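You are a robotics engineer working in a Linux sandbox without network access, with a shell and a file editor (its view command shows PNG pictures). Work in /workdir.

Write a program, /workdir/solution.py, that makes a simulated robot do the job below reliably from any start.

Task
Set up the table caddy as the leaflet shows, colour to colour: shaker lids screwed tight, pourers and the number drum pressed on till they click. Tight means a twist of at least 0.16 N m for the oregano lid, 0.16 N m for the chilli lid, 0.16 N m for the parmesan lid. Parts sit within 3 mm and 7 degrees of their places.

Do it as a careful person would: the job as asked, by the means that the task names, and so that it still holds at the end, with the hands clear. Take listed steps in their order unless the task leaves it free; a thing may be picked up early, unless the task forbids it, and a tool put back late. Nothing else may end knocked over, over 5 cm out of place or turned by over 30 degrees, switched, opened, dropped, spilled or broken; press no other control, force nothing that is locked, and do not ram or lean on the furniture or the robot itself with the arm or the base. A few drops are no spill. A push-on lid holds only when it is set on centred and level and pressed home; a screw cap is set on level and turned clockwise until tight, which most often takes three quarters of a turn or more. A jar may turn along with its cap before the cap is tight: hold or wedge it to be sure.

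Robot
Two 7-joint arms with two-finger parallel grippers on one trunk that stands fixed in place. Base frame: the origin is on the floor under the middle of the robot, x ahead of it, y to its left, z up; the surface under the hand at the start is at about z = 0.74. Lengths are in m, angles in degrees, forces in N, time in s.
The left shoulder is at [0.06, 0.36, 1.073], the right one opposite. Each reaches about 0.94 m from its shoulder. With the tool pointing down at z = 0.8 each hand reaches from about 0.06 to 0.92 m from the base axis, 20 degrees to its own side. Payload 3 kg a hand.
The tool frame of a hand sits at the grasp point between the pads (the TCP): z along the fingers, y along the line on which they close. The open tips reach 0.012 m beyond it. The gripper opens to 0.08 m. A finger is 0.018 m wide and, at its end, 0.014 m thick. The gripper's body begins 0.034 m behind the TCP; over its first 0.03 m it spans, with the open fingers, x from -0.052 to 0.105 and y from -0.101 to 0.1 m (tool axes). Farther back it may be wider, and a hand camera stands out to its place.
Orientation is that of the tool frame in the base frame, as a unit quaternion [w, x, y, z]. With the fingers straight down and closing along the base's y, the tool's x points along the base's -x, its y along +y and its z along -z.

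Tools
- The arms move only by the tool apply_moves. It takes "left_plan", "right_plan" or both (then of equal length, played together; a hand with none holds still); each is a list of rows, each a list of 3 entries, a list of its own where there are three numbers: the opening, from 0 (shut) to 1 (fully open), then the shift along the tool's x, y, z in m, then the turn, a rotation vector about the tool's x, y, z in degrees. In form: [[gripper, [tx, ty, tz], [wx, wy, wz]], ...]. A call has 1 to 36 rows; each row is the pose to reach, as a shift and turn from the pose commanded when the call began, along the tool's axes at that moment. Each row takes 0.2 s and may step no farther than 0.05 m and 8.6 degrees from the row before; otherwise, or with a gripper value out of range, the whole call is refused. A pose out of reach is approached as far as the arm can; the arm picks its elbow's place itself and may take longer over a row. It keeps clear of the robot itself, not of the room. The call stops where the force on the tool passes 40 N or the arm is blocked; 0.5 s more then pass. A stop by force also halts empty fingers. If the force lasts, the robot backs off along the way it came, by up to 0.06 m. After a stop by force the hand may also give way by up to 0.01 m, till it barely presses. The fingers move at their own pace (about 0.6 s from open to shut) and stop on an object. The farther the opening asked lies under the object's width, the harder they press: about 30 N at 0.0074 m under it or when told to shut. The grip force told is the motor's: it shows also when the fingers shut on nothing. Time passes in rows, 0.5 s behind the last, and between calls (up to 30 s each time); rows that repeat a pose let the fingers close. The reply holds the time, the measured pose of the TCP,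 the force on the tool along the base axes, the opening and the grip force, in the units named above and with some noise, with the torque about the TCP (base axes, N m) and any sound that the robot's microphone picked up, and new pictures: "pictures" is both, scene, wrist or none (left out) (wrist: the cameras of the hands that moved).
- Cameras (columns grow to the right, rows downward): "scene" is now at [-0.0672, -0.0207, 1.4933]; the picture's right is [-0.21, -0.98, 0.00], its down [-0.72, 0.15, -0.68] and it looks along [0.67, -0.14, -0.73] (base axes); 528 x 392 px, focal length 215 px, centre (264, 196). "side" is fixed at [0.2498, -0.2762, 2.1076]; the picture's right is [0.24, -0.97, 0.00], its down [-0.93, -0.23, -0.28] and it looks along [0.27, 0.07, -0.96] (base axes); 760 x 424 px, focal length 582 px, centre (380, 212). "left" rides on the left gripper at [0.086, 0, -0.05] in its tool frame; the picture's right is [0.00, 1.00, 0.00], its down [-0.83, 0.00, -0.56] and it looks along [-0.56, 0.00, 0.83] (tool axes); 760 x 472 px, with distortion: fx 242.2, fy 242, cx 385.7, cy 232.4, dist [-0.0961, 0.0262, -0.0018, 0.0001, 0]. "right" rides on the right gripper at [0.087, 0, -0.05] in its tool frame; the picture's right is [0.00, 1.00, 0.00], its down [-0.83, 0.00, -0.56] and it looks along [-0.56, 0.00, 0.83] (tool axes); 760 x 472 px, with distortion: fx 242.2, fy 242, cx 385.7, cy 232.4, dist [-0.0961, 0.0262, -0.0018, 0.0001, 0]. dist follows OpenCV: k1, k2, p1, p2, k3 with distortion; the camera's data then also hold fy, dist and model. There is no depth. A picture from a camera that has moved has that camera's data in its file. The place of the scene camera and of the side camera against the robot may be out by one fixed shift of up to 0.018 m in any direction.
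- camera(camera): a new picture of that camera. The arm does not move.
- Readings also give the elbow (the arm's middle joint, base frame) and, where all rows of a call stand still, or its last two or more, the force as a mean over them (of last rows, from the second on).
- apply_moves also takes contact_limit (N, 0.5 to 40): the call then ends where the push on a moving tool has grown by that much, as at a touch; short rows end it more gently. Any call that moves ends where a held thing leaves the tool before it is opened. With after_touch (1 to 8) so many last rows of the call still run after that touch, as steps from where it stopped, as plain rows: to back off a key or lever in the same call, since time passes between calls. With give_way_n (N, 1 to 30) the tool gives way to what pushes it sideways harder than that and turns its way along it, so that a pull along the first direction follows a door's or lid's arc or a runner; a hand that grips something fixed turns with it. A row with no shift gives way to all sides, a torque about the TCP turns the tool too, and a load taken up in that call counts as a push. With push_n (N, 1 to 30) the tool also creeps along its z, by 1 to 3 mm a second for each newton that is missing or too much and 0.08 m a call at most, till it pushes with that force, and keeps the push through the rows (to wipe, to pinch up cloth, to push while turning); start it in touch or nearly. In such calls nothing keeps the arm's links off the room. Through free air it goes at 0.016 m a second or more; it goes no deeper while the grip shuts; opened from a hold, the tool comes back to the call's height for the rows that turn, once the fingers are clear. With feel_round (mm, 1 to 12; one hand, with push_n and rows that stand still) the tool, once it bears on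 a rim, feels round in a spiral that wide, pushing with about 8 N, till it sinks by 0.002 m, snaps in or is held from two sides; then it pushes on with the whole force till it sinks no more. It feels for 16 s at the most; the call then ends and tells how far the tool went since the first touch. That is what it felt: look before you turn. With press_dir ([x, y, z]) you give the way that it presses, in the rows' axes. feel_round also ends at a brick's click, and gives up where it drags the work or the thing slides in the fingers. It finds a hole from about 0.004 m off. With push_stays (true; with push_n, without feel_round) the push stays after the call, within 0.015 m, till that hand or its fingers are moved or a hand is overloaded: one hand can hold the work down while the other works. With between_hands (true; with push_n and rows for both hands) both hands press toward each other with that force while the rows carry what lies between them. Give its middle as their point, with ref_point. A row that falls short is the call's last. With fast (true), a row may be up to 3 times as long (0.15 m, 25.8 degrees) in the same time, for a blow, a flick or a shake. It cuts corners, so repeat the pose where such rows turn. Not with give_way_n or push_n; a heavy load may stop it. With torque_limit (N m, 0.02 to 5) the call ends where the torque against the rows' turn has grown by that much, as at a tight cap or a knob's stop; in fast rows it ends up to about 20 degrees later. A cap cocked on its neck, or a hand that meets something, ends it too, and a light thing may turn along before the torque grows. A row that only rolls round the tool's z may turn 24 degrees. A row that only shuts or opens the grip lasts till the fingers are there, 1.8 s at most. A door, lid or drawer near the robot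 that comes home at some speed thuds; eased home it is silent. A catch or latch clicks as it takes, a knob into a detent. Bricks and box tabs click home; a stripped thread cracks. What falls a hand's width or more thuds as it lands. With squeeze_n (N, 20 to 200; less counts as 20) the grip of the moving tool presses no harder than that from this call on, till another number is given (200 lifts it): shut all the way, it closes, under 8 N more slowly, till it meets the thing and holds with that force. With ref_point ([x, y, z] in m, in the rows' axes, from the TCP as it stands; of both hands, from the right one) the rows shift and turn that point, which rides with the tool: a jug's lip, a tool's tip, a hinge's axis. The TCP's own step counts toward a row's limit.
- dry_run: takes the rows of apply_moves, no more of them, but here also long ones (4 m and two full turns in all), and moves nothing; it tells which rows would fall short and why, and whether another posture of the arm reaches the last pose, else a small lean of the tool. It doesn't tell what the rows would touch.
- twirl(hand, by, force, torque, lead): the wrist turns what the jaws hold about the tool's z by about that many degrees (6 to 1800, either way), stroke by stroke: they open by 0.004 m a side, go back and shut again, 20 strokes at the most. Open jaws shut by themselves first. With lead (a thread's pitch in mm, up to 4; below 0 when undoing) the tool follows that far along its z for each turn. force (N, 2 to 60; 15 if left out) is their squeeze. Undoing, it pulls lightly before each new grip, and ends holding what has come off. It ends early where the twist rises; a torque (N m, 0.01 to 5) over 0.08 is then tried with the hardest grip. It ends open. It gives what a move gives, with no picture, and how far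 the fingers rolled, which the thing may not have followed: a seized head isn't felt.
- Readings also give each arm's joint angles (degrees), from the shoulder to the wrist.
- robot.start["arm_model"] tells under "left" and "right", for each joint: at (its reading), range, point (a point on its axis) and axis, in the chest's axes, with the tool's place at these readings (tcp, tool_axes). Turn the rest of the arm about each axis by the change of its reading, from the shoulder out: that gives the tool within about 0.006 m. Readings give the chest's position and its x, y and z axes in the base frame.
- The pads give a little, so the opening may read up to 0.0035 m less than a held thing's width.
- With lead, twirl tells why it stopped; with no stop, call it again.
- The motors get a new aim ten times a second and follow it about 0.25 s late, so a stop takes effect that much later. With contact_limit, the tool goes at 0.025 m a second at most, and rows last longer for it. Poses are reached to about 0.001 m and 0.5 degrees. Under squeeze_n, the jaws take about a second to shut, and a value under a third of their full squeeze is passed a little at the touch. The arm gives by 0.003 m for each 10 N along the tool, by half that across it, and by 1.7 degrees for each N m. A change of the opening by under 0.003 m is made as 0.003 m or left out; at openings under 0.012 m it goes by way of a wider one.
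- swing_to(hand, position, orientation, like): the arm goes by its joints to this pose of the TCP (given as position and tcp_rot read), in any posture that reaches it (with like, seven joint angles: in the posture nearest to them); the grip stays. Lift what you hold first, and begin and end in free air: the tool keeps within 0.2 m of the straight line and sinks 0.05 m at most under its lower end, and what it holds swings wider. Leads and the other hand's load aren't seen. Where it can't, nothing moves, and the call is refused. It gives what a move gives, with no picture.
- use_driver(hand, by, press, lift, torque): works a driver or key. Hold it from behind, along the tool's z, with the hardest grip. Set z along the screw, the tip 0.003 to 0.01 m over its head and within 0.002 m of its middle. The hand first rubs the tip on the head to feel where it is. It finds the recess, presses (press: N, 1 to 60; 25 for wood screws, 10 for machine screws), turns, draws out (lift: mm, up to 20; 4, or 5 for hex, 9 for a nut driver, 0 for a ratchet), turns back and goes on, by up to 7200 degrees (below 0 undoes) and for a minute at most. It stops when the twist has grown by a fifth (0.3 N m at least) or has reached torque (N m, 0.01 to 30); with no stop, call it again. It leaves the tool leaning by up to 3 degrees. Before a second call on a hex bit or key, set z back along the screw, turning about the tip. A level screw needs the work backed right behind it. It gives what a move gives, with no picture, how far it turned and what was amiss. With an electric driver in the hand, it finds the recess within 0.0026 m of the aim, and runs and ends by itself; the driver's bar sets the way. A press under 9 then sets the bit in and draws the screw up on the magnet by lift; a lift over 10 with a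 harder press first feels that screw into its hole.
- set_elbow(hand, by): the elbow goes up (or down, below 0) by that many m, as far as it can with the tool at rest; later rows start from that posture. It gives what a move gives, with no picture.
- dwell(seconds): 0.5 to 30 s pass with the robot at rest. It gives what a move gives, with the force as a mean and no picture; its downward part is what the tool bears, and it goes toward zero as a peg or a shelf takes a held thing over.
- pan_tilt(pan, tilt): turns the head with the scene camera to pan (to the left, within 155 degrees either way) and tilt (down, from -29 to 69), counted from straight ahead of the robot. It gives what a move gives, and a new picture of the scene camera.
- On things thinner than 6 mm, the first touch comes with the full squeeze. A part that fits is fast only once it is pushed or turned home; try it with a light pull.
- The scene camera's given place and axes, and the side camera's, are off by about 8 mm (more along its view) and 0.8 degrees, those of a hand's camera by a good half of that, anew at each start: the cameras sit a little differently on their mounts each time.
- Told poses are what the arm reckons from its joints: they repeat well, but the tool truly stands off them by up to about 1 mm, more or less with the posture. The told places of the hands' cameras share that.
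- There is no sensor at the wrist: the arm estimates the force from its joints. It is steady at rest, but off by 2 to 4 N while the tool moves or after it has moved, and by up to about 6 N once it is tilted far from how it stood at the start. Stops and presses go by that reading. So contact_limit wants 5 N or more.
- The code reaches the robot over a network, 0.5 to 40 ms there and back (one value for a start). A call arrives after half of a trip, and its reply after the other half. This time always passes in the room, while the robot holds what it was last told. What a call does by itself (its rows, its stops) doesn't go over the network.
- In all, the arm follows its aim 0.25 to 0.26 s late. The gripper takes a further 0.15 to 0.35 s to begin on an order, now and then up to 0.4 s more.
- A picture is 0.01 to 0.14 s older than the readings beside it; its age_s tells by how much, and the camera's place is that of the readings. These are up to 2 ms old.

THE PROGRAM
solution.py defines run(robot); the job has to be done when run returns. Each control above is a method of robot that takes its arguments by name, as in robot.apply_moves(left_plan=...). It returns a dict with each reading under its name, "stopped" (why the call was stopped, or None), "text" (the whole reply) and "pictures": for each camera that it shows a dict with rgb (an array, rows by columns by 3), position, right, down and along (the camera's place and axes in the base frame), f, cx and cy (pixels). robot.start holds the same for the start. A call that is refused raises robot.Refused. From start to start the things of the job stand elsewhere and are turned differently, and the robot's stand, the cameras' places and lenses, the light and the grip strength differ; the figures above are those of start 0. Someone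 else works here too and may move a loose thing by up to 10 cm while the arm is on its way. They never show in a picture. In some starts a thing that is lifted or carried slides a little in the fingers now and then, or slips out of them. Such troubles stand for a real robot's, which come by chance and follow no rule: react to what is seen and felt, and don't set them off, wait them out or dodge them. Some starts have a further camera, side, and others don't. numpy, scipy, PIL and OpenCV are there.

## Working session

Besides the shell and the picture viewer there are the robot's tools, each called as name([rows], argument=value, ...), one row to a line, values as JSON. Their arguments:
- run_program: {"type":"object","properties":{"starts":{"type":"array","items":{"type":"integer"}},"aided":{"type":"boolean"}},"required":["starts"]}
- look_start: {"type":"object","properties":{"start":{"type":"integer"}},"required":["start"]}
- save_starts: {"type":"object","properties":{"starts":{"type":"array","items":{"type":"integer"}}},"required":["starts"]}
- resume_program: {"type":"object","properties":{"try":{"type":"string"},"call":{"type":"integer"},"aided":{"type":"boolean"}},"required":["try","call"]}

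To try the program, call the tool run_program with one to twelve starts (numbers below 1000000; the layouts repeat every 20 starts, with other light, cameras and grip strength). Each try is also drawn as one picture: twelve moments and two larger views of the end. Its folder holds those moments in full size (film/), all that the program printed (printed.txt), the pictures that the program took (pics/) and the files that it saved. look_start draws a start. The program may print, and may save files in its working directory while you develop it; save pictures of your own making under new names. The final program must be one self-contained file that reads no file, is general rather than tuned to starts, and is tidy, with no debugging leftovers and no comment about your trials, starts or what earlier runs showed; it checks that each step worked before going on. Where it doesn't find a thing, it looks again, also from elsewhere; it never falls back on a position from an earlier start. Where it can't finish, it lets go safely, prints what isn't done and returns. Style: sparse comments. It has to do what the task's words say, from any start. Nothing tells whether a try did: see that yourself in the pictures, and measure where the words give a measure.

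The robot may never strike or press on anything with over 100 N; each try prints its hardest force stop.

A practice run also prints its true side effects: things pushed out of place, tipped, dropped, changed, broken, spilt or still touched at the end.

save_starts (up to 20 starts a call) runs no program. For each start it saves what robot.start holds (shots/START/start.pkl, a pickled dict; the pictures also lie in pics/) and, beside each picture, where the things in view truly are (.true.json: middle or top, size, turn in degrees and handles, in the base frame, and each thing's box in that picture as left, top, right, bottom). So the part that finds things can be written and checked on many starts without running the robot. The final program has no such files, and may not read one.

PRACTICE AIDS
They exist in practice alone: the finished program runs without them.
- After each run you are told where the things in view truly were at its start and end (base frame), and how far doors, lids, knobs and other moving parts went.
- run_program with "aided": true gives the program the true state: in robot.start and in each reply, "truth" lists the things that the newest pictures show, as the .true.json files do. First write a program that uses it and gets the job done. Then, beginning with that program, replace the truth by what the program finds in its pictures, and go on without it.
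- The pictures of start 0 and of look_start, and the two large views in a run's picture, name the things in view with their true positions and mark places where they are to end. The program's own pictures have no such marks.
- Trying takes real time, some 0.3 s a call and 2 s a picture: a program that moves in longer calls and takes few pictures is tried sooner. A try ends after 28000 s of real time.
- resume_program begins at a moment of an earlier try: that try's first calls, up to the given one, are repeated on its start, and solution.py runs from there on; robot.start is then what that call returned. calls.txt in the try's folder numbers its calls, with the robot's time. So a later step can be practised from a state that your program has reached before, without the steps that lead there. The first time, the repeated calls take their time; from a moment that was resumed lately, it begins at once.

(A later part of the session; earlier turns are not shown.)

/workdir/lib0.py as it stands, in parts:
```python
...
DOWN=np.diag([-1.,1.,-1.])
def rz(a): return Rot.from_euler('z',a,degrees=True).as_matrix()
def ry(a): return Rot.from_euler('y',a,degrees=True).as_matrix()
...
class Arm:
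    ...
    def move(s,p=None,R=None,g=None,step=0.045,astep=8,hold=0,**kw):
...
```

run_program(starts=[4], aided=true)

```text
start 4: the program ran to its end; ended at 18 s after 11 calls; force stops 0; side effects: none; picture: runs/003_start4/film.png
truly, at the start (base frame, m): table caddy middle [0.589, -0.005, 0.753], turned 93.0 degrees; oil cruet middle [0.585, 0.243, 0.805], turned -132.0 degrees; vinegar cruet middle [0.457, -0.401, 0.805], turned 163.0 degrees; oregano shaker middle [0.406, 0.064, 0.778], turned -74.0 degrees; chilli shaker middle [0.392, 0.137, 0.778], turned 161.0 degrees; parmesan shaker middle [0.397, 0.212, 0.778], turned -14.0 degrees; toothpick dispenser middle [0.701, -0.332, 0.776], turned 164.0 degrees; napkin bundle middle [0.527, -0.504, 0.782], turned -22.0 degrees; number post middle [0.358, -0.068, 0.75], turned 106.0 degrees; oil pourer middle [0.496, 0.19, 0.755], turned 59.0 degrees; vinegar pourer middle [0.574, -0.352, 0.755], turned -41.0 degrees; oregano lid middle [0.371, -0.224, 0.748], turned -71.0 degrees; chilli lid middle [0.455, -0.277, 0.748], turned -35.0 degrees; parmesan lid middle [0.371, -0.348, 0.748], turned -2.0 degrees; number drum middle [0.296, 0.209, 0.76], turned -32.0 degrees; leaflet middle [0.85, -0.075, 0.873], turned -82.0 degrees
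truly, at the end (base frame, m): table caddy middle [0.589, -0.005, 0.753], turned 93.0 degrees; oil cruet middle [0.585, 0.243, 0.805], turned -132.0 degrees; vinegar cruet middle [0.457, -0.401, 0.805], turned 163.0 degrees; oregano shaker middle [0.406, 0.064, 0.778], turned -74.0 degrees; chilli shaker middle [0.392, 0.137, 0.778], turned 161.0 degrees; parmesan shaker middle [0.397, 0.212, 0.778], turned -14.0 degrees; toothpick dispenser middle [0.701, -0.332, 0.776], turned 164.0 degrees; napkin bundle middle [0.527, -0.504, 0.782], turned -22.0 degrees; number post middle [0.358, -0.068, 0.75], turned 106.0 degrees; oil pourer middle [0.496, 0.19, 0.755], turned 59.0 degrees; vinegar pourer middle [0.574, -0.352, 0.755], turned -41.0 degrees; oregano lid middle [0.371, -0.224, 0.748], turned -71.0 degrees; chilli lid middle [0.455, -0.277, 0.748], turned -35.0 degrees; parmesan lid middle [0.371, -0.348, 0.748], turned -2.0 degrees; number drum middle [0.296, 0.209, 0.76], turned -32.0 degrees; leaflet middle [0.85, -0.075, 0.873], turned -82.0 degrees
, 'chilli shaker', 'parmesan shaker', 'toothpick dispenser', 'napkin bundle', 'number post', 'oil pourer', 'vinegar pourer', 'oregano lid', 'chilli lid', 'parmesan lid', 'number drum', 'leaflet'])
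time_s: 2.7
left_position: [0.4507, 0.4191, 1.0997]
left_tcp_rot: [0.0, -0.003, 1.0, -0.001]
left_contact_force: [0.9, -0.4, -0.7]
left_moment: [-0.06, 0.05, 0.03]
left_gripper_width: 0.08
left_grip_force: 0.2
left_joint angles: [6.3, -29.0, -13.4, 142.5, -7.0, 66.0, -2.3]
left_elbow: [-0.0199, 0.3881, 1.388]
right_position: [0.5977, -0.3142, 1.0713]
right_tcp_rot: [0.0, -0.001, 1.0, 0.0]
right_contact_force: [-0.4, 1.7, 0.6]
right_moment: [-0.18, -0.04, -0.03]
right_gripper_width: 0.08
right_grip_force: 0.0
right_joint angles: [3.4, -1.3, 1.5, 120.0, 0.0, 61.3, 4.8]
right_elbow: [0.135, -0.353, 1.391]
left joints allow a turn about the tool's z of: [260.0, -180.0]
chest position: [0.0, -0.0001, 1.073]
chest axes: [[1.0, 0.0, 0.0], [0.0, 1.0, 0.0], [0.0, 0.0, 1.0]]
head pan, tilt: [-6.9, 52.8]
[ 0.67011871 -0.10028067  0.98728701] [0.6703, -0.101, 0.9875] None
[0.78253512 0.05689429 1.00463088] [0.7831, 0.0561, 1.0044] None
[ 0.80201935 -0.08174324  1.00463088] [0.8022, -0.0824, 1.0055] None
[ 0.82150359 -0.22038077  1.00463088] [0.8222, -0.22, 1.0052] None
[ 0.79654883 -0.22388793  0.93463088] [0.797, -0.2243, 0.9352] None
[ 0.7770646  -0.0852504   0.93463088] [0.7768, -0.0872, 0.9344] None
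[0.75758036 0.05338713 0.93463088] [0.7591, 0.0517, 0.9351] None
[0.72114972 0.02807058 0.8834069 ] [0.7217, 0.0271, 0.8835] None
[ 0.73785049 -0.09076159  0.8834069 ] [0.7378, -0.0905, 0.8837] None
[ 0.75455126 -0.20959375  0.8834069 ] [0.7549, -0.2103, 0.8843] None
time_s: 17.8
left_position: [0.4508, 0.4195, 1.0998]
left_tcp_rot: [0.0, -0.003, 1.0, -0.001]
left_contact_force: [0.0, 0.5, -0.2]
left_moment: [-0.06, -0.02, -0.13]
left_gripper_width: 0.08
left_grip_force: 0.1
left_joint angles: [6.3, -29.0, -13.4, 142.5, -6.9, 66.0, -2.3]
left_elbow: [-0.0198, 0.3881, 1.3881]
right_position: [0.7549, -0.2103, 0.8843]
right_tcp_rot: [0.258, -0.069, 0.964, 0.019]
right_contact_force: [-0.8, 1.7, -0.4]
right_moment: [0.04, -0.35, -0.09]
right_gripper_width: 0.08
right_grip_force: 0.1
right_joint angles: [6.1, 34.3, 4.0, 110.2, -24.3, 6.1, 24.2]
right_elbow: [0.304, -0.328, 1.2882]
right joints allow a turn about the tool's z of: [160.0, -260.0]
chest position: [0.0, 0.0002, 1.073]
chest axes: [[1.0, 0.0, 0.0], [0.0, 1.0, -0.0003], [0.0, 0.0003, 1.0]]
head pan, tilt: [-6.9, 52.8]
```

```bash
cd /workdir; ls -R runs/003_start4; cat runs/003_start4/calls.txt | cut -c1-200; python3 -c "
import cv2,glob,numpy as np
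fs=sorted(glob.glob('runs/003_start4/pics/*right.png'))
print(fs)
ims=[cv2.imread(f)[::-1,::-1] for f in fs]
cv2.imwrite('v/a.png',cv2.resize(ims[-10],None,fx=2,fy=2,interpolation=cv2.INTER_CUBIC))
"
```

```text
runs/003_start4:
calls.txt
film
film.png
pics
printed.txt
solution.py

runs/003_start4/film:
00_0s.png
01_0s.png
02_7s.png
03_7s.png
04_7s.png
05_7s.png
06_13s.png
07_13s.png
08_13s.png
09_13s.png
10_18s.png
11_18s.png

runs/003_start4/pics:
000_left.json
000_left.png
000_right.json
000_right.png
000_scene.json
000_scene.png
000_side.json
000_side.png
002_right.json
002_right.png
003_right.json
003_right.png
005_right.json
005_right.png
006_right.json
006_right.png
007_right.json
007_right.png
008_right.json
008_right.png
010_right.json
010_right.png
011_right.json
011_right.png
012_right.json
012_right.png
013_right.json
013_right.png
1 2.7 s apply_moves
2 4.4 s apply_moves
3 6.7 s apply_moves
4 8.0 s apply_moves
5 9.4 s apply_moves
6 11.1 s apply_moves
7 13.1 s apply_moves
8 14.5 s apply_moves
9 15.6 s apply_moves
10 16.7 s apply_moves
11 17.8 s apply_moves
['runs/003_start4/pics/000_right.png', 'runs/003_start4/pics/002_right.png', 'runs/003_start4/pics/003_right.png', 'runs/003_start4/pics/005_right.png', 'runs/003_start4/pics/006_right.png', 'runs/003_start4/pics/007_right.png', 'runs/003_start4/pics/008_right.png', 'runs/003_start4/pics/010_right.png', 'runs/003_start4/pics/011_right.png', 'runs/003_start4/pics/012_right.png', 'runs/003_start4/pics/013_right.png']
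```

View /workdir/v/a.png

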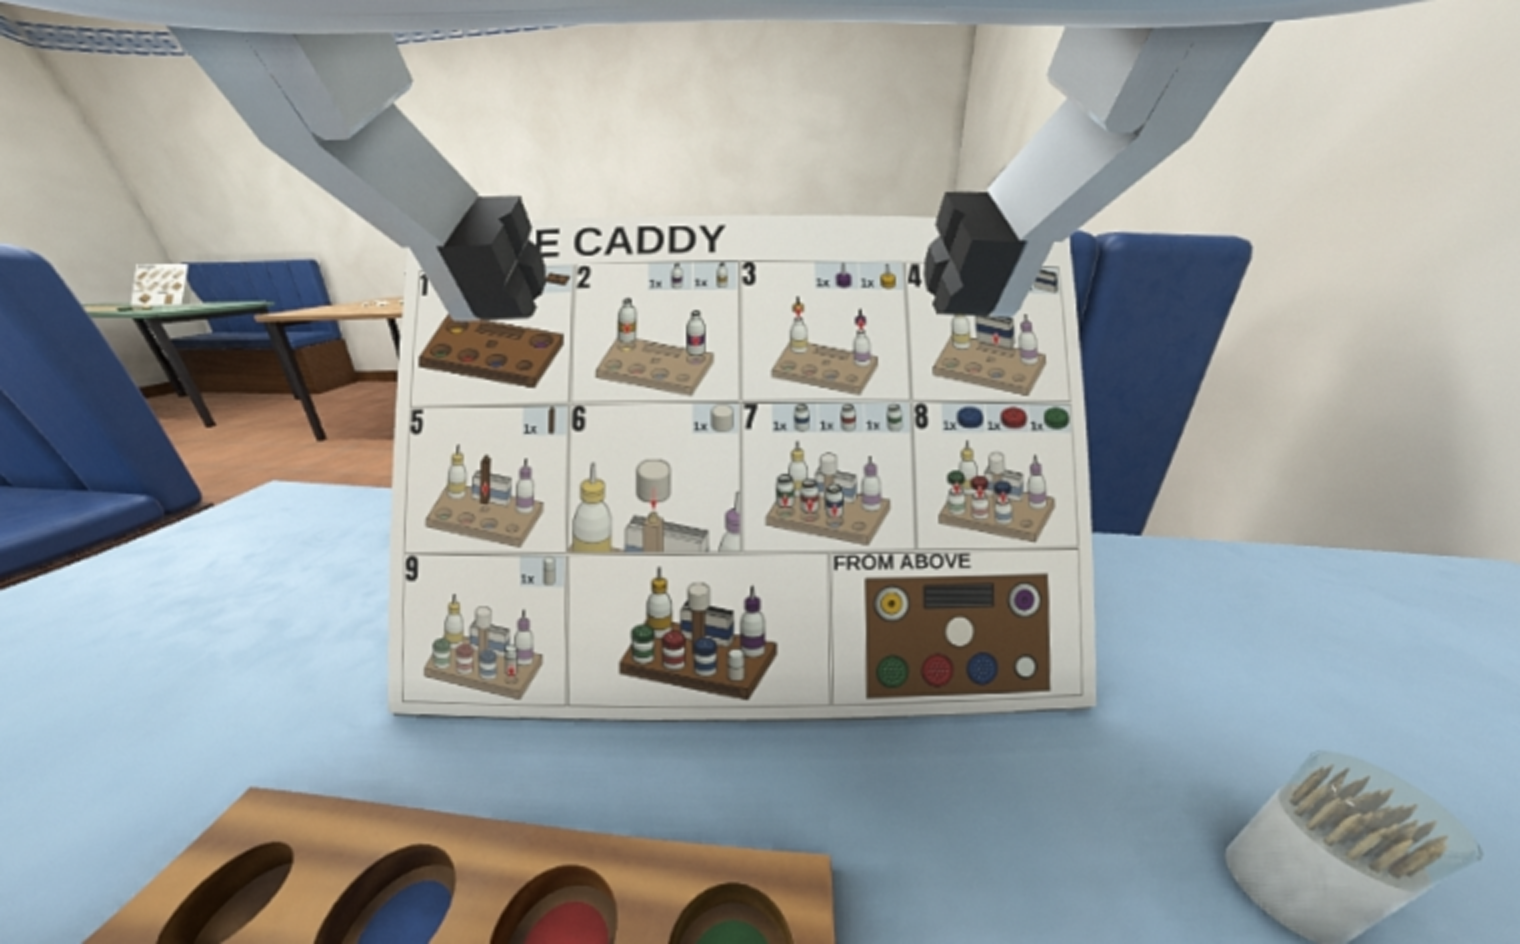

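```bash
cd /workdir; python3 -c "
import cv2,glob,numpy as np
fs=sorted(glob.glob('runs/003_start4/pics/*right.png'))
ims=[cv2.imread(f)[::-1,::-1] for f in fs]
c=lambda i:cv2.resize(ims[i][110:400,170:580],None,fx=2,fy=2,interpolation=cv2.INTER_CUBIC)
cv2.imwrite('v/a.png',np.vstack([np.hstack([c(2),c(4)]),np.hstack([c(7),c(5)])]))
"
```

```text
(no output)
```

View /workdir/v/a.png

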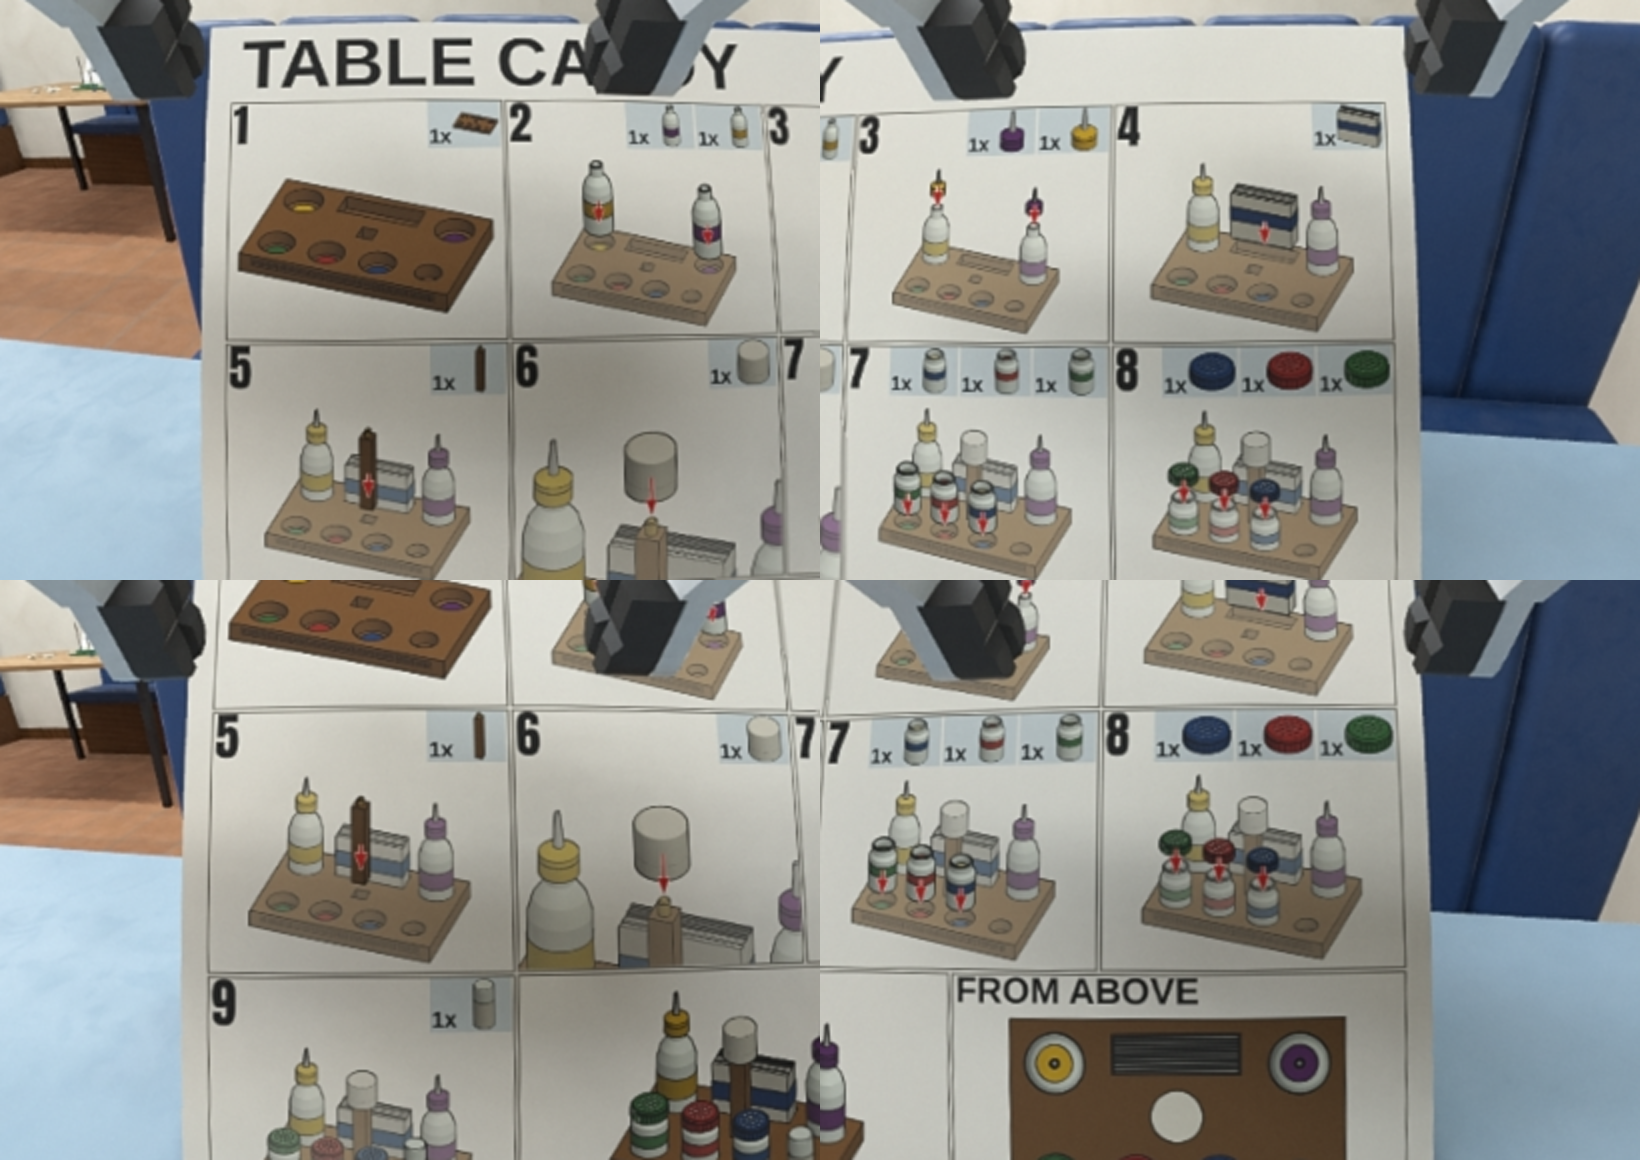

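```bash
cd /workdir; cat > exp1.py <<'E'
def view(A,tgt,yaw,tilt,dist):
    Rt=rz(yaw)@ry(-tilt)@DOWN
    along=Rt@np.array([-0.56,0,0.83])
    p=np.array(tgt)-along*dist-Rt@np.array([0.087,0,-0.05])
    return p,Rt
def run(robot):
    T={t['name']:t for t in robot.start['truth']}
    L=Arm(robot,'left'); R=Arm(robot,'right')
    log=[]
    def shot(A,p,Rt,tag):
        r=A.move(p,Rt,hold=2,pictures='wrist')
        log.append((tag,A.name,r))
    # hands look at each other
    L.move([0.5,0.15,1.1],DOWN)
    R.move([0.5,-0.3,1.1],DOWN)
    for yl in (0,90,-90,45):
        L.move([0.5,0.1,1.1],rz(yl)@DOWN)
        p,Rt=view(R,[0.5,0.1,1.15],90,56,0.3)
        shot(R,p,Rt,'hand%d'%yl)
    L.move([0.45,0.45,1.1],DOWN)
    R.move([0.5,-0.3,1.1],DOWN)
    c=np.array(T['table caddy']['centre'])
    for yaw,tilt,d in [(0,-34,0.2),(0,0,0.22),(90,-34,0.2),(90,0,0.22),(45,-15,0.2),(-45,-15,0.22)]:
        shot(R,*view(R,c,yaw,tilt,d),'caddy')
    R.move([0.45,-0.4,1.1],DOWN)
    for n,t in T.items():
        if n in('table caddy','leaflet'): continue
        c=np.array(t['centre'])
        A=L if c[1]>-0.05 else R
        (R if A is L else L).move([0.45,-0.4 if A is L else 0.4,1.1],DOWN)
        for yaw,tilt,d in [(0,-30,0.14),(0,15,0.19)]:
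            p,Rt=view(A,c,yaw,tilt,d+t['size'][2]*0.5)
            p[2]=max(p[2],0.9)
            shot(A,p,Rt,n)
        A.move(A.p+[0,0,0.08],DOWN)
    pickle.dump(log,open('log.pkl','wb'))
E
cat lib0.py exp1.py > solution.py
```

```text
(no output)
```

run_program(starts=[0], aided=true)

```text
start 0: the program ran to its end; ended at 149 s after 75 calls; force stops 2, the hardest at 40 N; side effects: none; picture: runs/004_start0/film.png
truly, at the start (base frame, m): table caddy middle [0.584, -0.182, 0.753], turned -99.0 degrees; oil cruet middle [0.568, 0.109, 0.805], turned 157.0 degrees; vinegar cruet middle [0.794, -0.301, 0.805], turned -23.0 degrees; oregano shaker middle [0.685, 0.039, 0.778], turned -34.0 degrees; chilli shaker middle [0.765, 0.007, 0.778], turned 69.0 degrees; parmesan shaker middle [0.434, 0.059, 0.778], turned -84.0 degrees; toothpick dispenser middle [0.749, -0.122, 0.776], turned -136.0 degrees; napkin bundle middle [0.456, -0.531, 0.782], turned -94.0 degrees; number post middle [0.437, -0.089, 0.75], turned 86.0 degrees; oil pourer middle [0.681, 0.172, 0.755], turned 168.0 degrees; vinegar pourer middle [0.389, -0.374, 0.755], turned -28.0 degrees; oregano lid middle [0.565, -0.465, 0.748], turned 34.0 degrees; chilli lid middle [0.811, -0.468, 0.748], turned -29.0 degrees; parmesan lid middle [0.427, -0.21, 0.748], turned -134.0 degrees; number drum middle [0.441, 0.19, 0.76], turned 125.0 degrees
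truly, at the end (base frame, m): table caddy middle [0.56, -0.183, 0.753], turned -96.0 degrees; oil cruet middle [0.568, 0.109, 0.805], turned 157.0 degrees; vinegar cruet middle [0.794, -0.301, 0.805], turned -23.0 degrees; oregano shaker middle [0.685, 0.039, 0.778], turned -34.0 degrees; chilli shaker middle [0.765, 0.007, 0.778], turned 69.0 degrees; parmesan shaker middle [0.434, 0.059, 0.778], turned -84.0 degrees; toothpick dispenser middle [0.749, -0.122, 0.776], turned -136.0 degrees; napkin bundle middle [0.456, -0.531, 0.782], turned -94.0 degrees; number post middle [0.437, -0.089, 0.75], turned 86.0 degrees; oil pourer middle [0.681, 0.172, 0.755], turned 168.0 degrees; vinegar pourer middle [0.389, -0.374, 0.755], turned -28.0 degrees; oregano lid middle [0.565, -0.465, 0.748], turned 34.0 degrees; chilli lid middle [0.811, -0.468, 0.748], turned -29.0 degrees; parmesan lid middle [0.427, -0.21, 0.748], turned -134.0 degrees; number drum middle [0.441, 0.19, 0.76], turned 125.0 degrees
STOP stopped in row 7 (left hand): the force on the tool passed its limit at 40 N (the readings are from after the stop); the commanded pose is now the measured one
STOP stopped in row 6 (left hand): the force on the tool passed its limit at 40 N (the readings are from after the stop); the commanded pose is now the measured one
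```

View /workdir/runs/004_start0/film.png

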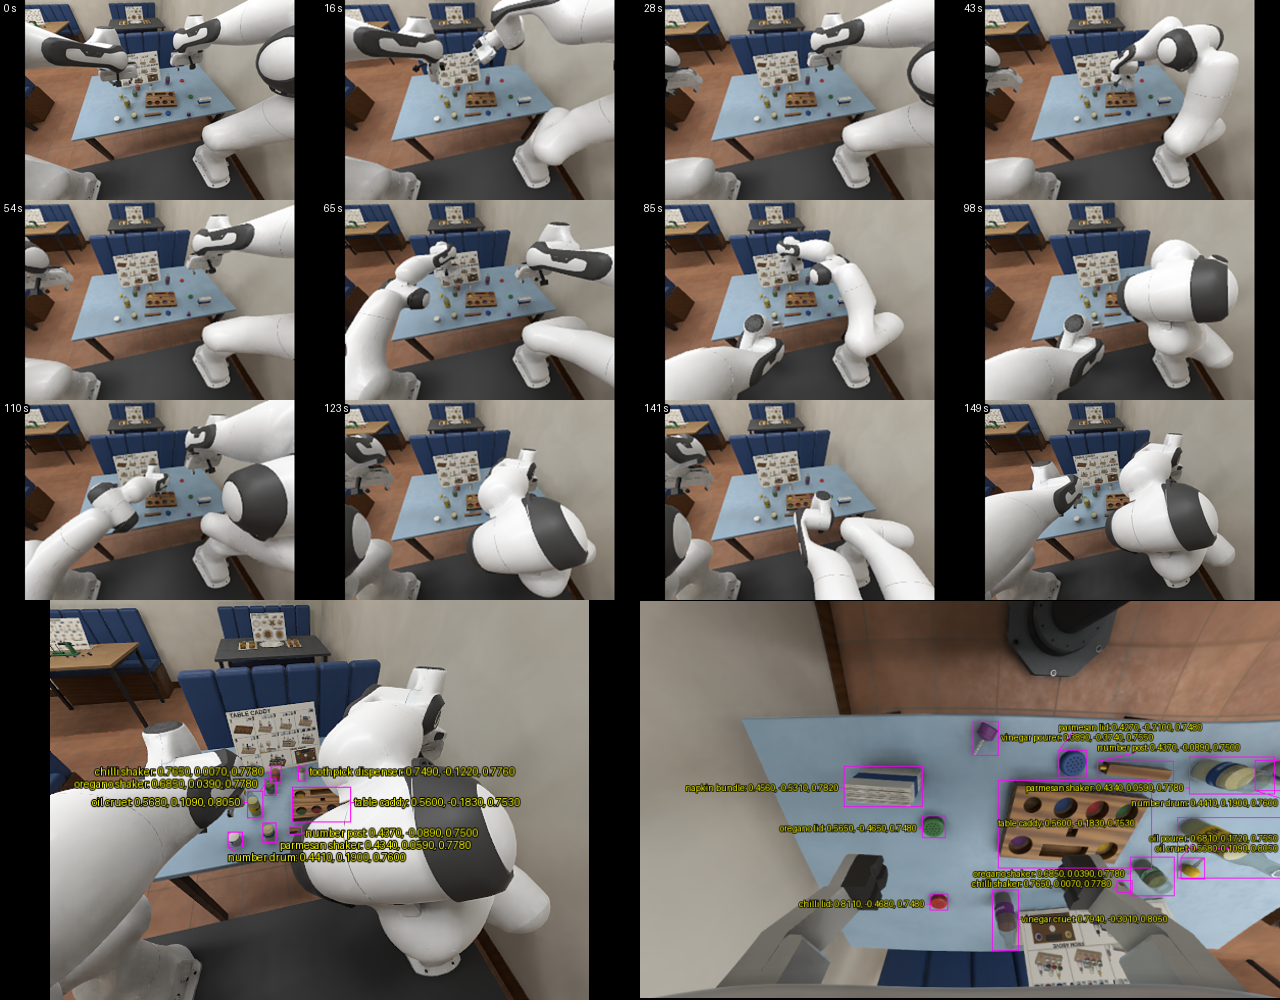

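```bash
cd /workdir; ls runs/004_start0; python3 -c "
import pickle,cv2,numpy as np
log=pickle.load(open('runs/004_start0/log.pkl','rb'))
for i,(tag,h,r) in enumerate(log): print(i,tag,h,r['time_s'],r[h+'_position'],r['stopped'] and 1, list(r['pictures']))
ims=[r['pictures'][h]['rgb'][::-1,::-1,::-1] for tag,h,r in log]
c=lambda i:cv2.resize(ims[i][90:380,180:580],None,fx=2,fy=2,interpolation=cv2.INTER_CUBIC)
cv2.imwrite('v/a.png',np.vstack([np.hstack([c(0),c(1)]),np.hstack([c(2),c(3)])]))
print(log[5][2].keys()); print(log[5][2]['truth'][0])
"
```

```text
calls.txt
film
film.png
log.pkl
pics
printed.txt
solution.py
0 hand0 right 6.8 [0.5002, -0.1107, 1.1942] None ['right']
1 hand90 right 10.8 [0.5001, -0.1108, 1.1942] None ['right']
2 hand-90 right 17.1 [0.5001, -0.1108, 1.1942] None ['right']
3 hand45 right 22.2 [0.5001, -0.1108, 1.1942] None ['right']
4 caddy right 30.0 [0.6275, -0.182, 0.8629] None ['right']
5 caddy right 31.9 [0.5475, -0.1818, 0.8856] None ['right']
6 caddy right 35.3 [0.5842, -0.1381, 0.8633] None ['right']
7 caddy right 37.2 [0.5838, -0.2185, 0.8858] None ['right']
8 caddy right 39.3 [0.5881, -0.1781, 0.8718] None ['right']
9 caddy right 42.7 [0.5837, -0.1822, 0.8906] None ['right']
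10 oil cruet left 48.5 [0.6037, 0.1089, 0.9226] None ['left']
11 oil cruet left 50.6 [0.472, 0.1086, 0.9467] None ['left']
12 vinegar cruet right 56.5 [0.7629, -0.3186, 0.9539] None ['right']
13 vinegar cruet right 59.0 [0.6297, -0.3185, 0.9655] None ['right']
14 oregano shaker left 65.2 [0.7016, 0.065, 0.9135] None ['left']
15 oregano shaker left 67.7 [0.5892, 0.0651, 0.9112] None ['left']
16 chilli shaker left 71.3 [0.7243, 0.0425, 0.9378] None ['left']
17 chilli shaker left 73.8 [0.6129, 0.0426, 0.9189] None ['left']
18 parmesan shaker left 77.5 [0.3988, 0.0947, 0.8758] None ['left']
19 parmesan shaker left 80.4 [0.2879, 0.0934, 0.8562] None ['left']
20 toothpick dispenser right 85.2 [0.7228, -0.1391, 0.9268] None ['right']
21 toothpick dispenser right 87.4 [0.6106, -0.1395, 0.9172] None ['right']
22 napkin bundle right 92.2 [0.4295, -0.5486, 0.9004] None ['right']
23 napkin bundle right 96.0 [0.3134, -0.5486, 0.8984] None ['right']
24 number post right 101.0 [0.4091, -0.1063, 0.8986] None ['right']
25 number post right 103.5 [0.2823, -0.1088, 0.8874] 1 ['right']
26 oil pourer left 109.9 [0.6128, -0.1331, 0.7934] None ['left']
27 oil pourer left 111.6 [0.551, -0.1335, 0.7817] 1 ['left']
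28 vinegar pourer right 119.1 [0.43, -0.373, 0.9003] None ['right']
29 vinegar pourer right 121.0 [0.3455, -0.3728, 0.9006] None ['right']
30 oregano lid right 125.8 [0.625, -0.4636, 0.8565] None ['right']
31 oregano lid right 127.9 [0.5329, -0.4639, 0.8708] None ['right']
32 chilli lid right 132.4 [0.7457, -0.4647, 0.8671] None ['right']
33 chilli lid right 134.7 [0.653, -0.4657, 0.8637] None ['right']
34 parmesan lid right 139.1 [0.3622, -0.2078, 0.851] None ['right']
35 parmesan lid right 140.6 [0.29, -0.208, 0.8485] None ['right']
36 number drum left 145.7 [0.4811, 0.189, 0.9002] None ['left']
37 number drum left 147.8 [0.3797, 0.1899, 0.9008] None ['left']
dict_keys(['stopped', 'text', 'time_s', 'left_position', 'left_tcp_rot', 'left_contact_force', 'left_mean force', 'left_moment', 'left_gripper_width', 'left_grip_force', 'left_joint angles', 'left_elbow', 'right_position', 'right_tcp_rot', 'right_contact_force', 'right_mean force', 'right_moment', 'right_gripper_width', 'right_grip_force', 'right_joint angles', 'right_elbow', "right joints allow a turn about the tool's z of", 'chest position', 'chest axes', 'head pan, tilt', 'truth', 'pictures'])
{'name': 'table caddy', 'centre': [0.584, -0.182, 0.753], 'size': [0.27, 0.168, 0.026], 'yaw': -99.0, 'tilt': 0, 'foot_top_z': [0.74, 0.766]}
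```

View /workdir/v/a.png

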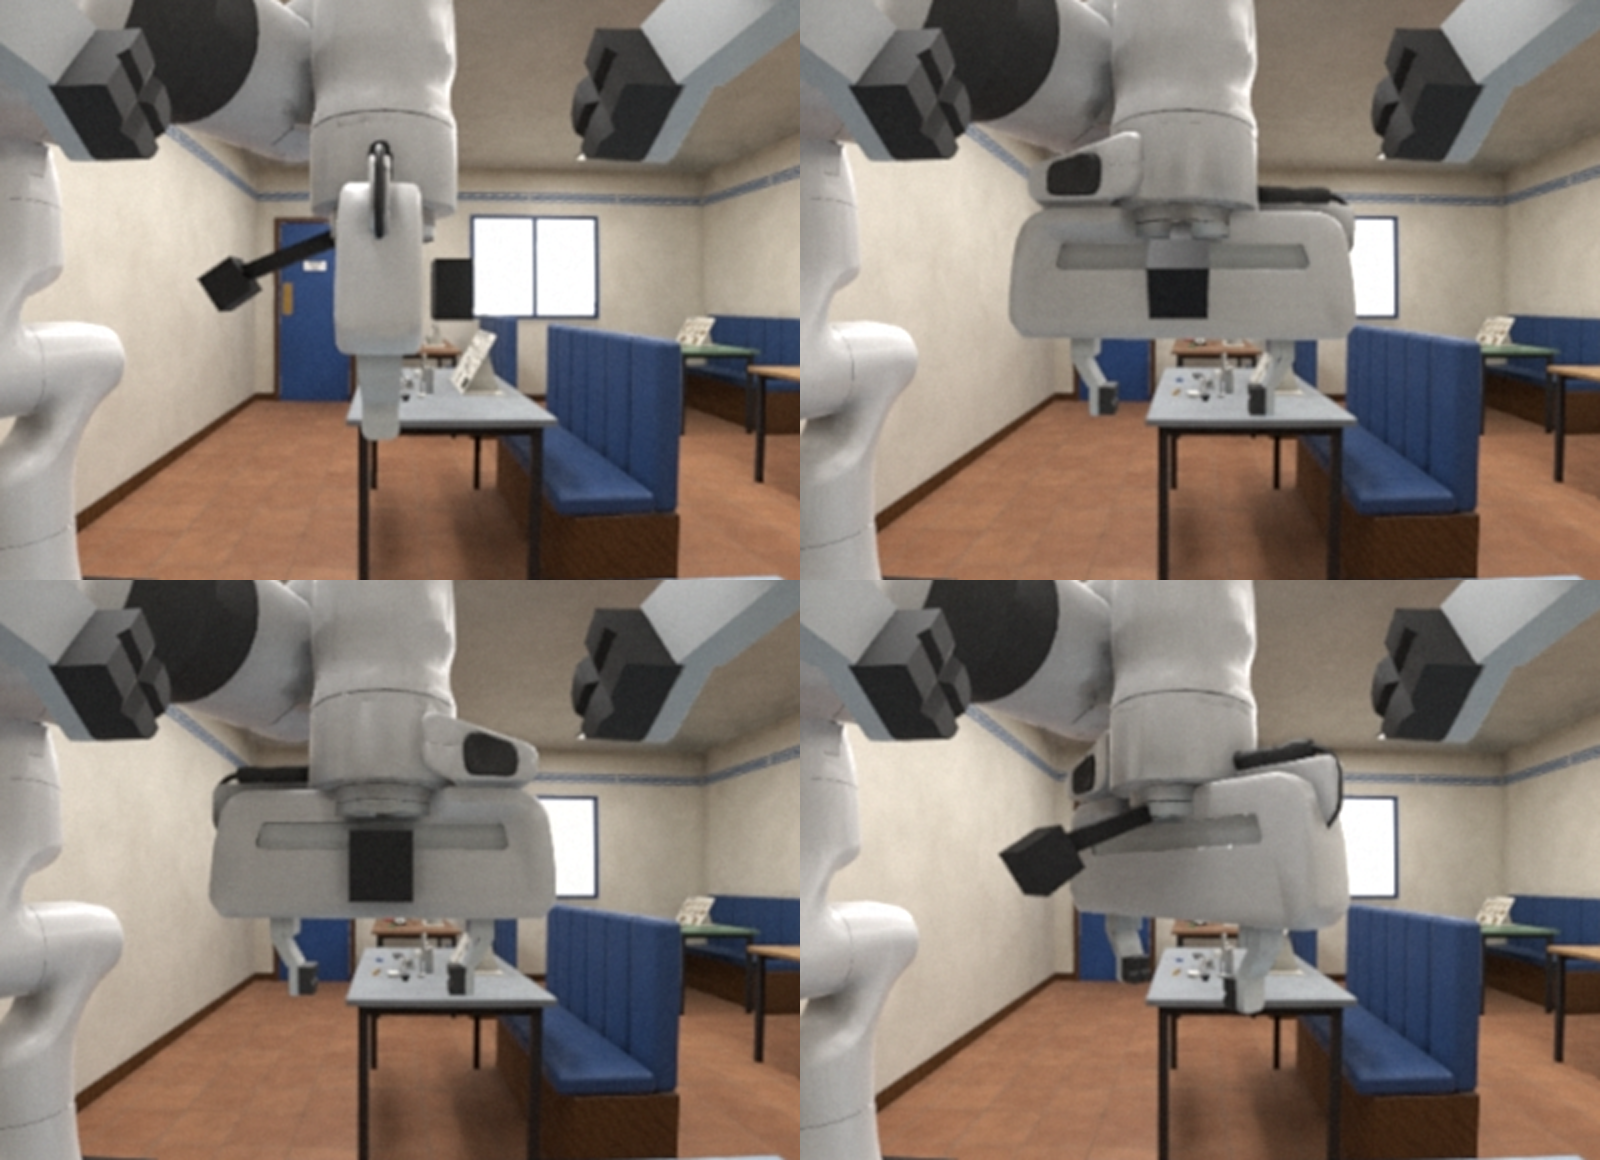

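```bash
cd /workdir; python3 -c "
import pickle,cv2,numpy as np
log=pickle.load(open('runs/004_start0/log.pkl','rb'))
ims=[r['pictures'][h]['rgb'][::-1,::-1,::-1] for tag,h,r in log]
cv2.imwrite('v/a.png',np.vstack([np.hstack([ims[4],ims[5]]),np.hstack([ims[6],ims[8]])]))
c=lambda i:cv2.resize(ims[i][130:350,270:490],None,fx=1.5,fy=1.5,interpolation=cv2.INTER_CUBIC)
L=[[10,11,18,19,21],[22,23,24,28,29],[30,31,36,37,15]]
cv2.imwrite('v/b.png',np.vstack([np.hstack([c(i) for i in l]) for l in L]))
print(log[12][2]['text'])
"
```

```text
time_s: 56.5
left_position: [0.4495, 0.4001, 1.0996]
left_tcp_rot: [0.0, 0.0, 1.0, 0.0]
left_contact_force: [0.1, -1.4, 1.8]
left_moment: [-0.04, 0.04, -0.06]
left_gripper_width: 0.0799
left_grip_force: 0.1
left_joint angles: [18.1, -31.1, -21.3, 143.0, -11.8, 66.8, 4.3]
left_elbow: [-0.023, 0.4189, 1.3831]
right_position: [0.7629, -0.3186, 0.9539]
right_tcp_rot: [-0.212, 0.0, 0.977, 0.001]
right_contact_force: [-1.0, -0.1, -0.7]
right_moment: [0.05, 0.04, 0.15]
right_gripper_width: 0.0799
right_grip_force: 0.1
right_joint angles: [3.6, 62.6, -1.9, 34.6, 2.9, 107.3, 2.7]
right_elbow: [0.378, -0.343, 1.1449]
right hand out of reach, approached as far as the arm can: row 9 (row 9: the arm is stretched; short by 0.032 m and 2.0 degrees)
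right joints allow a turn about the tool's z of: [120.0, -210.0]
chest position: [-0.0, -0.0001, 1.073]
chest axes: [[1.0, 0.0, 0.0], [0.0, 1.0, 0.0], [0.0, 0.0, 1.0]]
head pan, tilt: [-12.1, 47.1]
```

View /workdir/v/a.png

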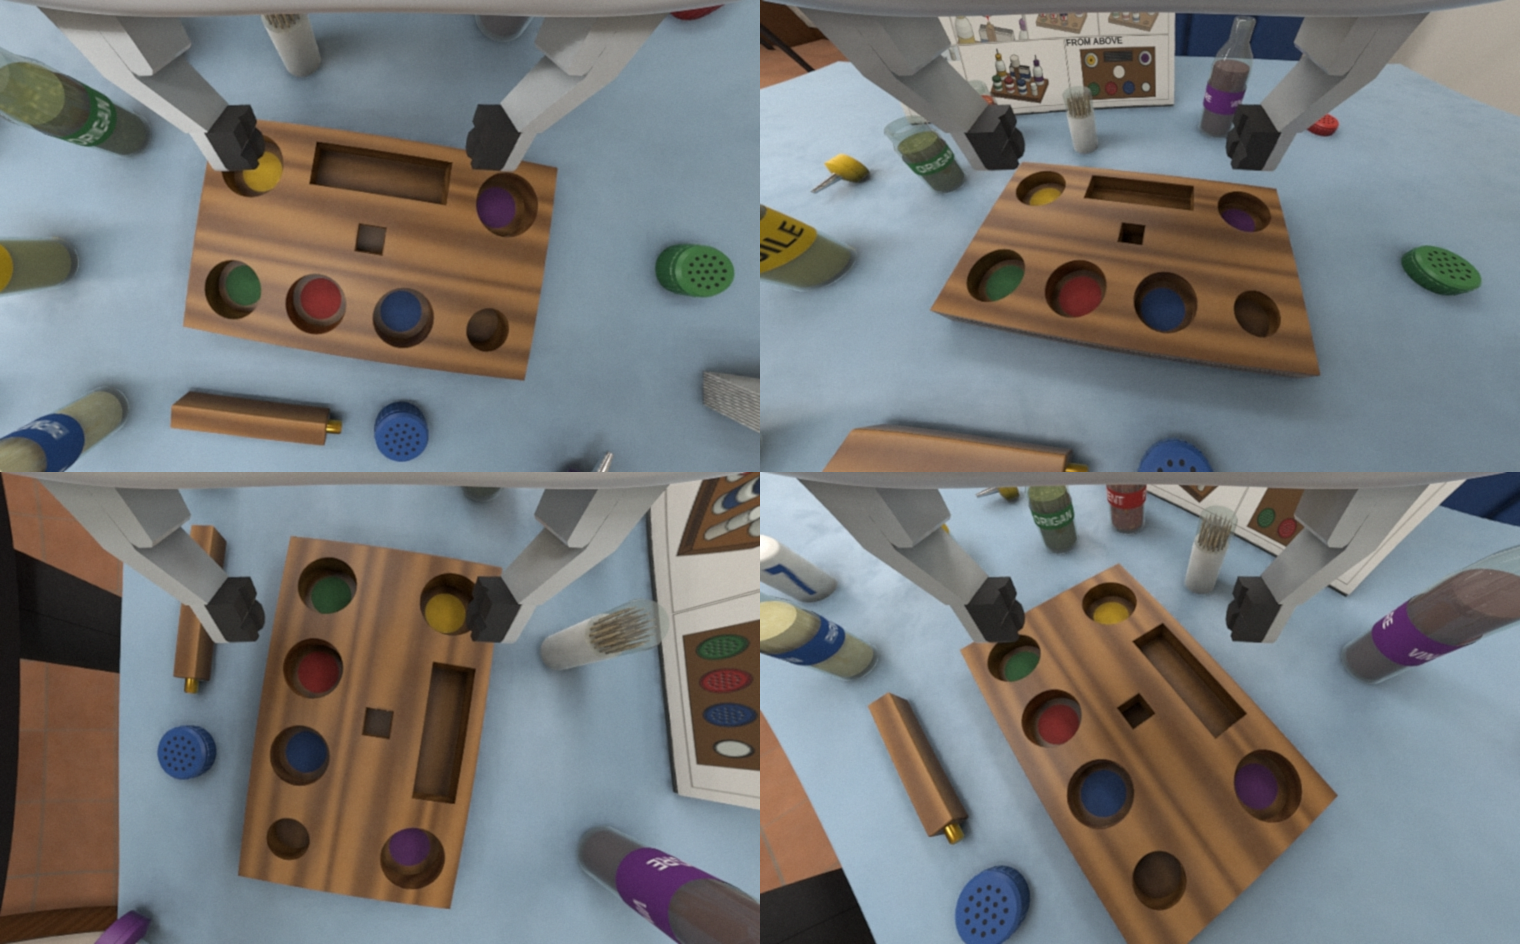

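View /workdir/v/b.png

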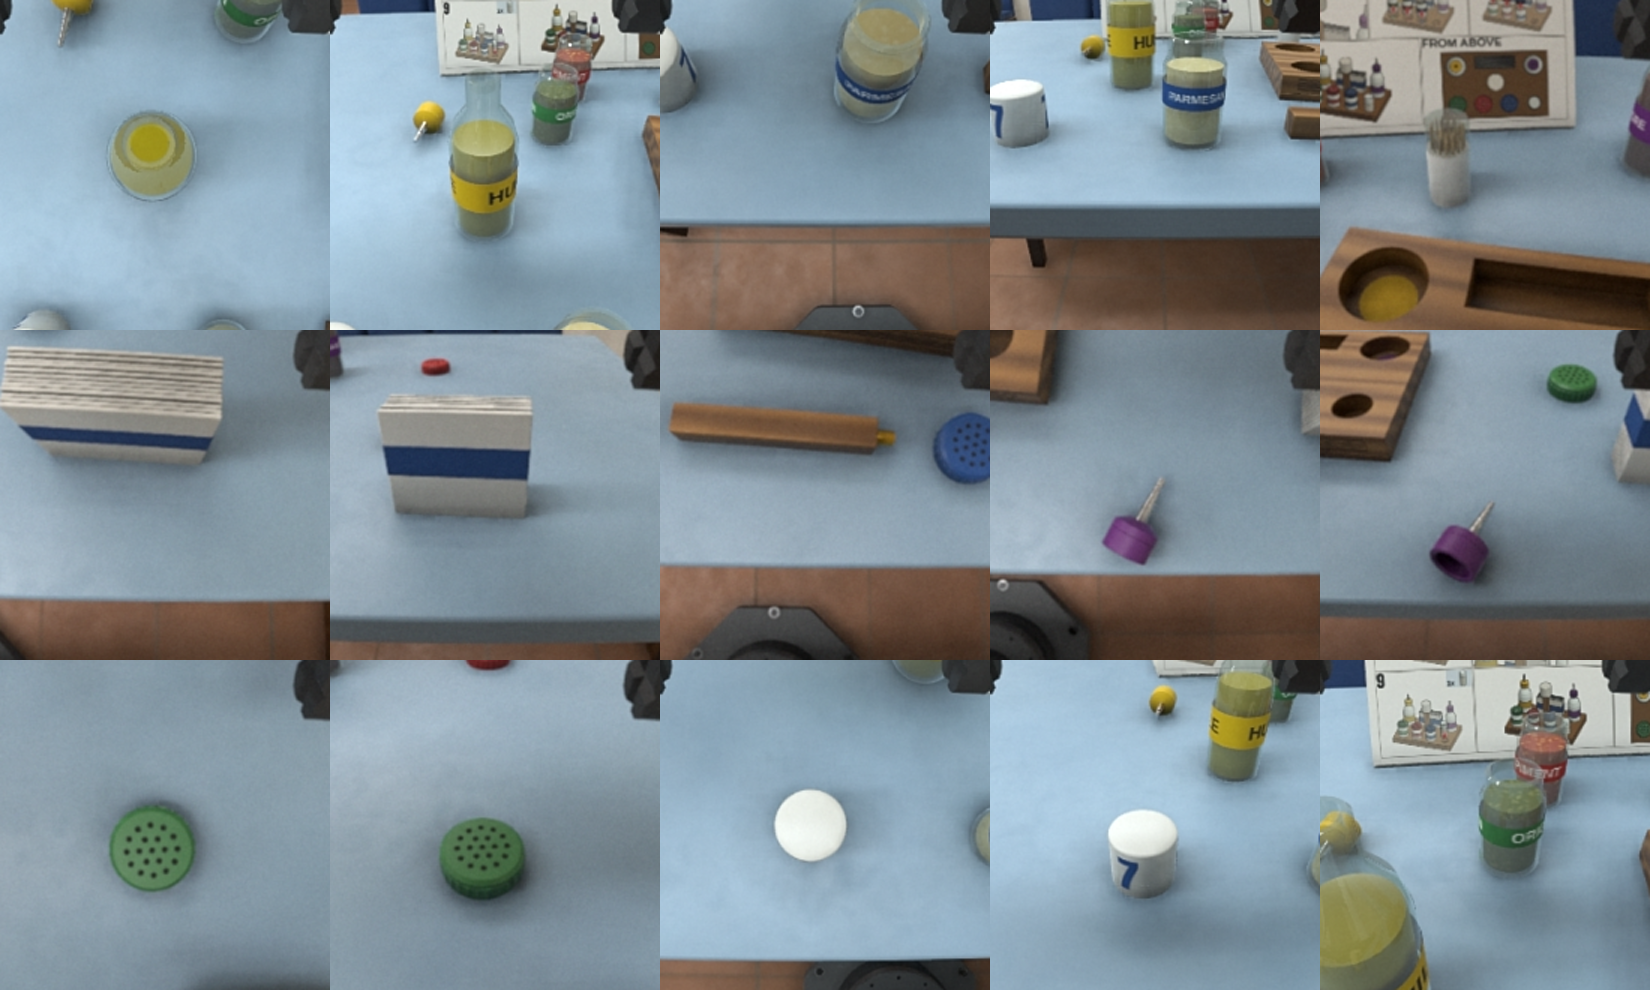

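```bash
cd /workdir; mkdir -p dev; cat > dev/cam.py <<'E'
import numpy as np, cv2, pickle
from scipy.spatial.transform import Rotation as Rot
def rz(a): return Rot.from_euler('z',a,degrees=True).as_matrix()
def qmat(q): return Rot.from_quat([q[1],q[2],q[3],q[0]]).as_matrix()
class View:
    def __init__(s,pic,corr=np.zeros(6)):
        s.rgb=pic['rgb']; s.f=pic['f']; s.fy=pic.get('fy',pic['f']); s.c=np.array([pic['cx'],pic['cy']])
        s.k=np.array(pic.get('dist',np.zeros(5)),float)
        s.p0=np.array(pic['position'],float); R=np.array([pic['right'],pic['down'],pic['along']],float).T
        u,_,vt=np.linalg.svd(R); s.R0=u@vt; s.set(corr)
    def set(s,corr):
        s.p=s.p0+s.R0@corr[:3]; s.R=s.R0@Rot.from_rotvec(corr[3:6]).as_matrix()
    def proj(s,P):
        q=(np.asarray(P)-s.p)@s.R; z=np.maximum(q[...,2],1e-3); x=q[...,0]/z; y=q[...,1]/z
        k1,k2,p1,p2,k3=s.k; r=x*x+y*y; a=1+r*(k1+r*(k2+r*k3))
        return np.stack([s.f*(x*a+2*p1*x*y+p2*(r+2*x*x))+s.c[0], s.fy*(y*a+p1*(r+2*y*y)+2*p2*x*y)+s.c[1]],-1)
    def sample(s,P,img=None):
        uv=s.proj(P).astype(np.float32)
        return cv2.remap(s.rgb if img is None else img,uv[...,0],uv[...,1],cv2.INTER_CUBIC)
E
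cat > /tmp/t.py <<'E'
import sys; sys.path.insert(0,'dev')
from cam import *
log=pickle.load(open('runs/004_start0/log.pkl','rb'))
out=[]
for i in (4,6):
    tag,h,r=log[i]; v=View(r['pictures'][h])
    X,Y=np.meshgrid(np.arange(-0.15,0.15,0.00025),np.arange(0.1,-0.1,-0.00025))
    P=np.stack([X,Y,0*X],-1)@rz(-99).T+[0.584,-0.182,0.766]
    im=v.sample(P)[...,::-1].copy()
    for x in range(0,1200,40): cv2.line(im,(x,0),(x,800),(255,255,255) if x%200==0 else (120,120,120),1)
    for x in range(0,800,40): cv2.line(im,(0,x),(1200,x),(255,255,255) if x%200==0 else (120,120,120),1)
    out.append(im)
cv2.imwrite('v/a.png',out[0])
E
python3 /tmp/t.py
```

```text
(no output)
```

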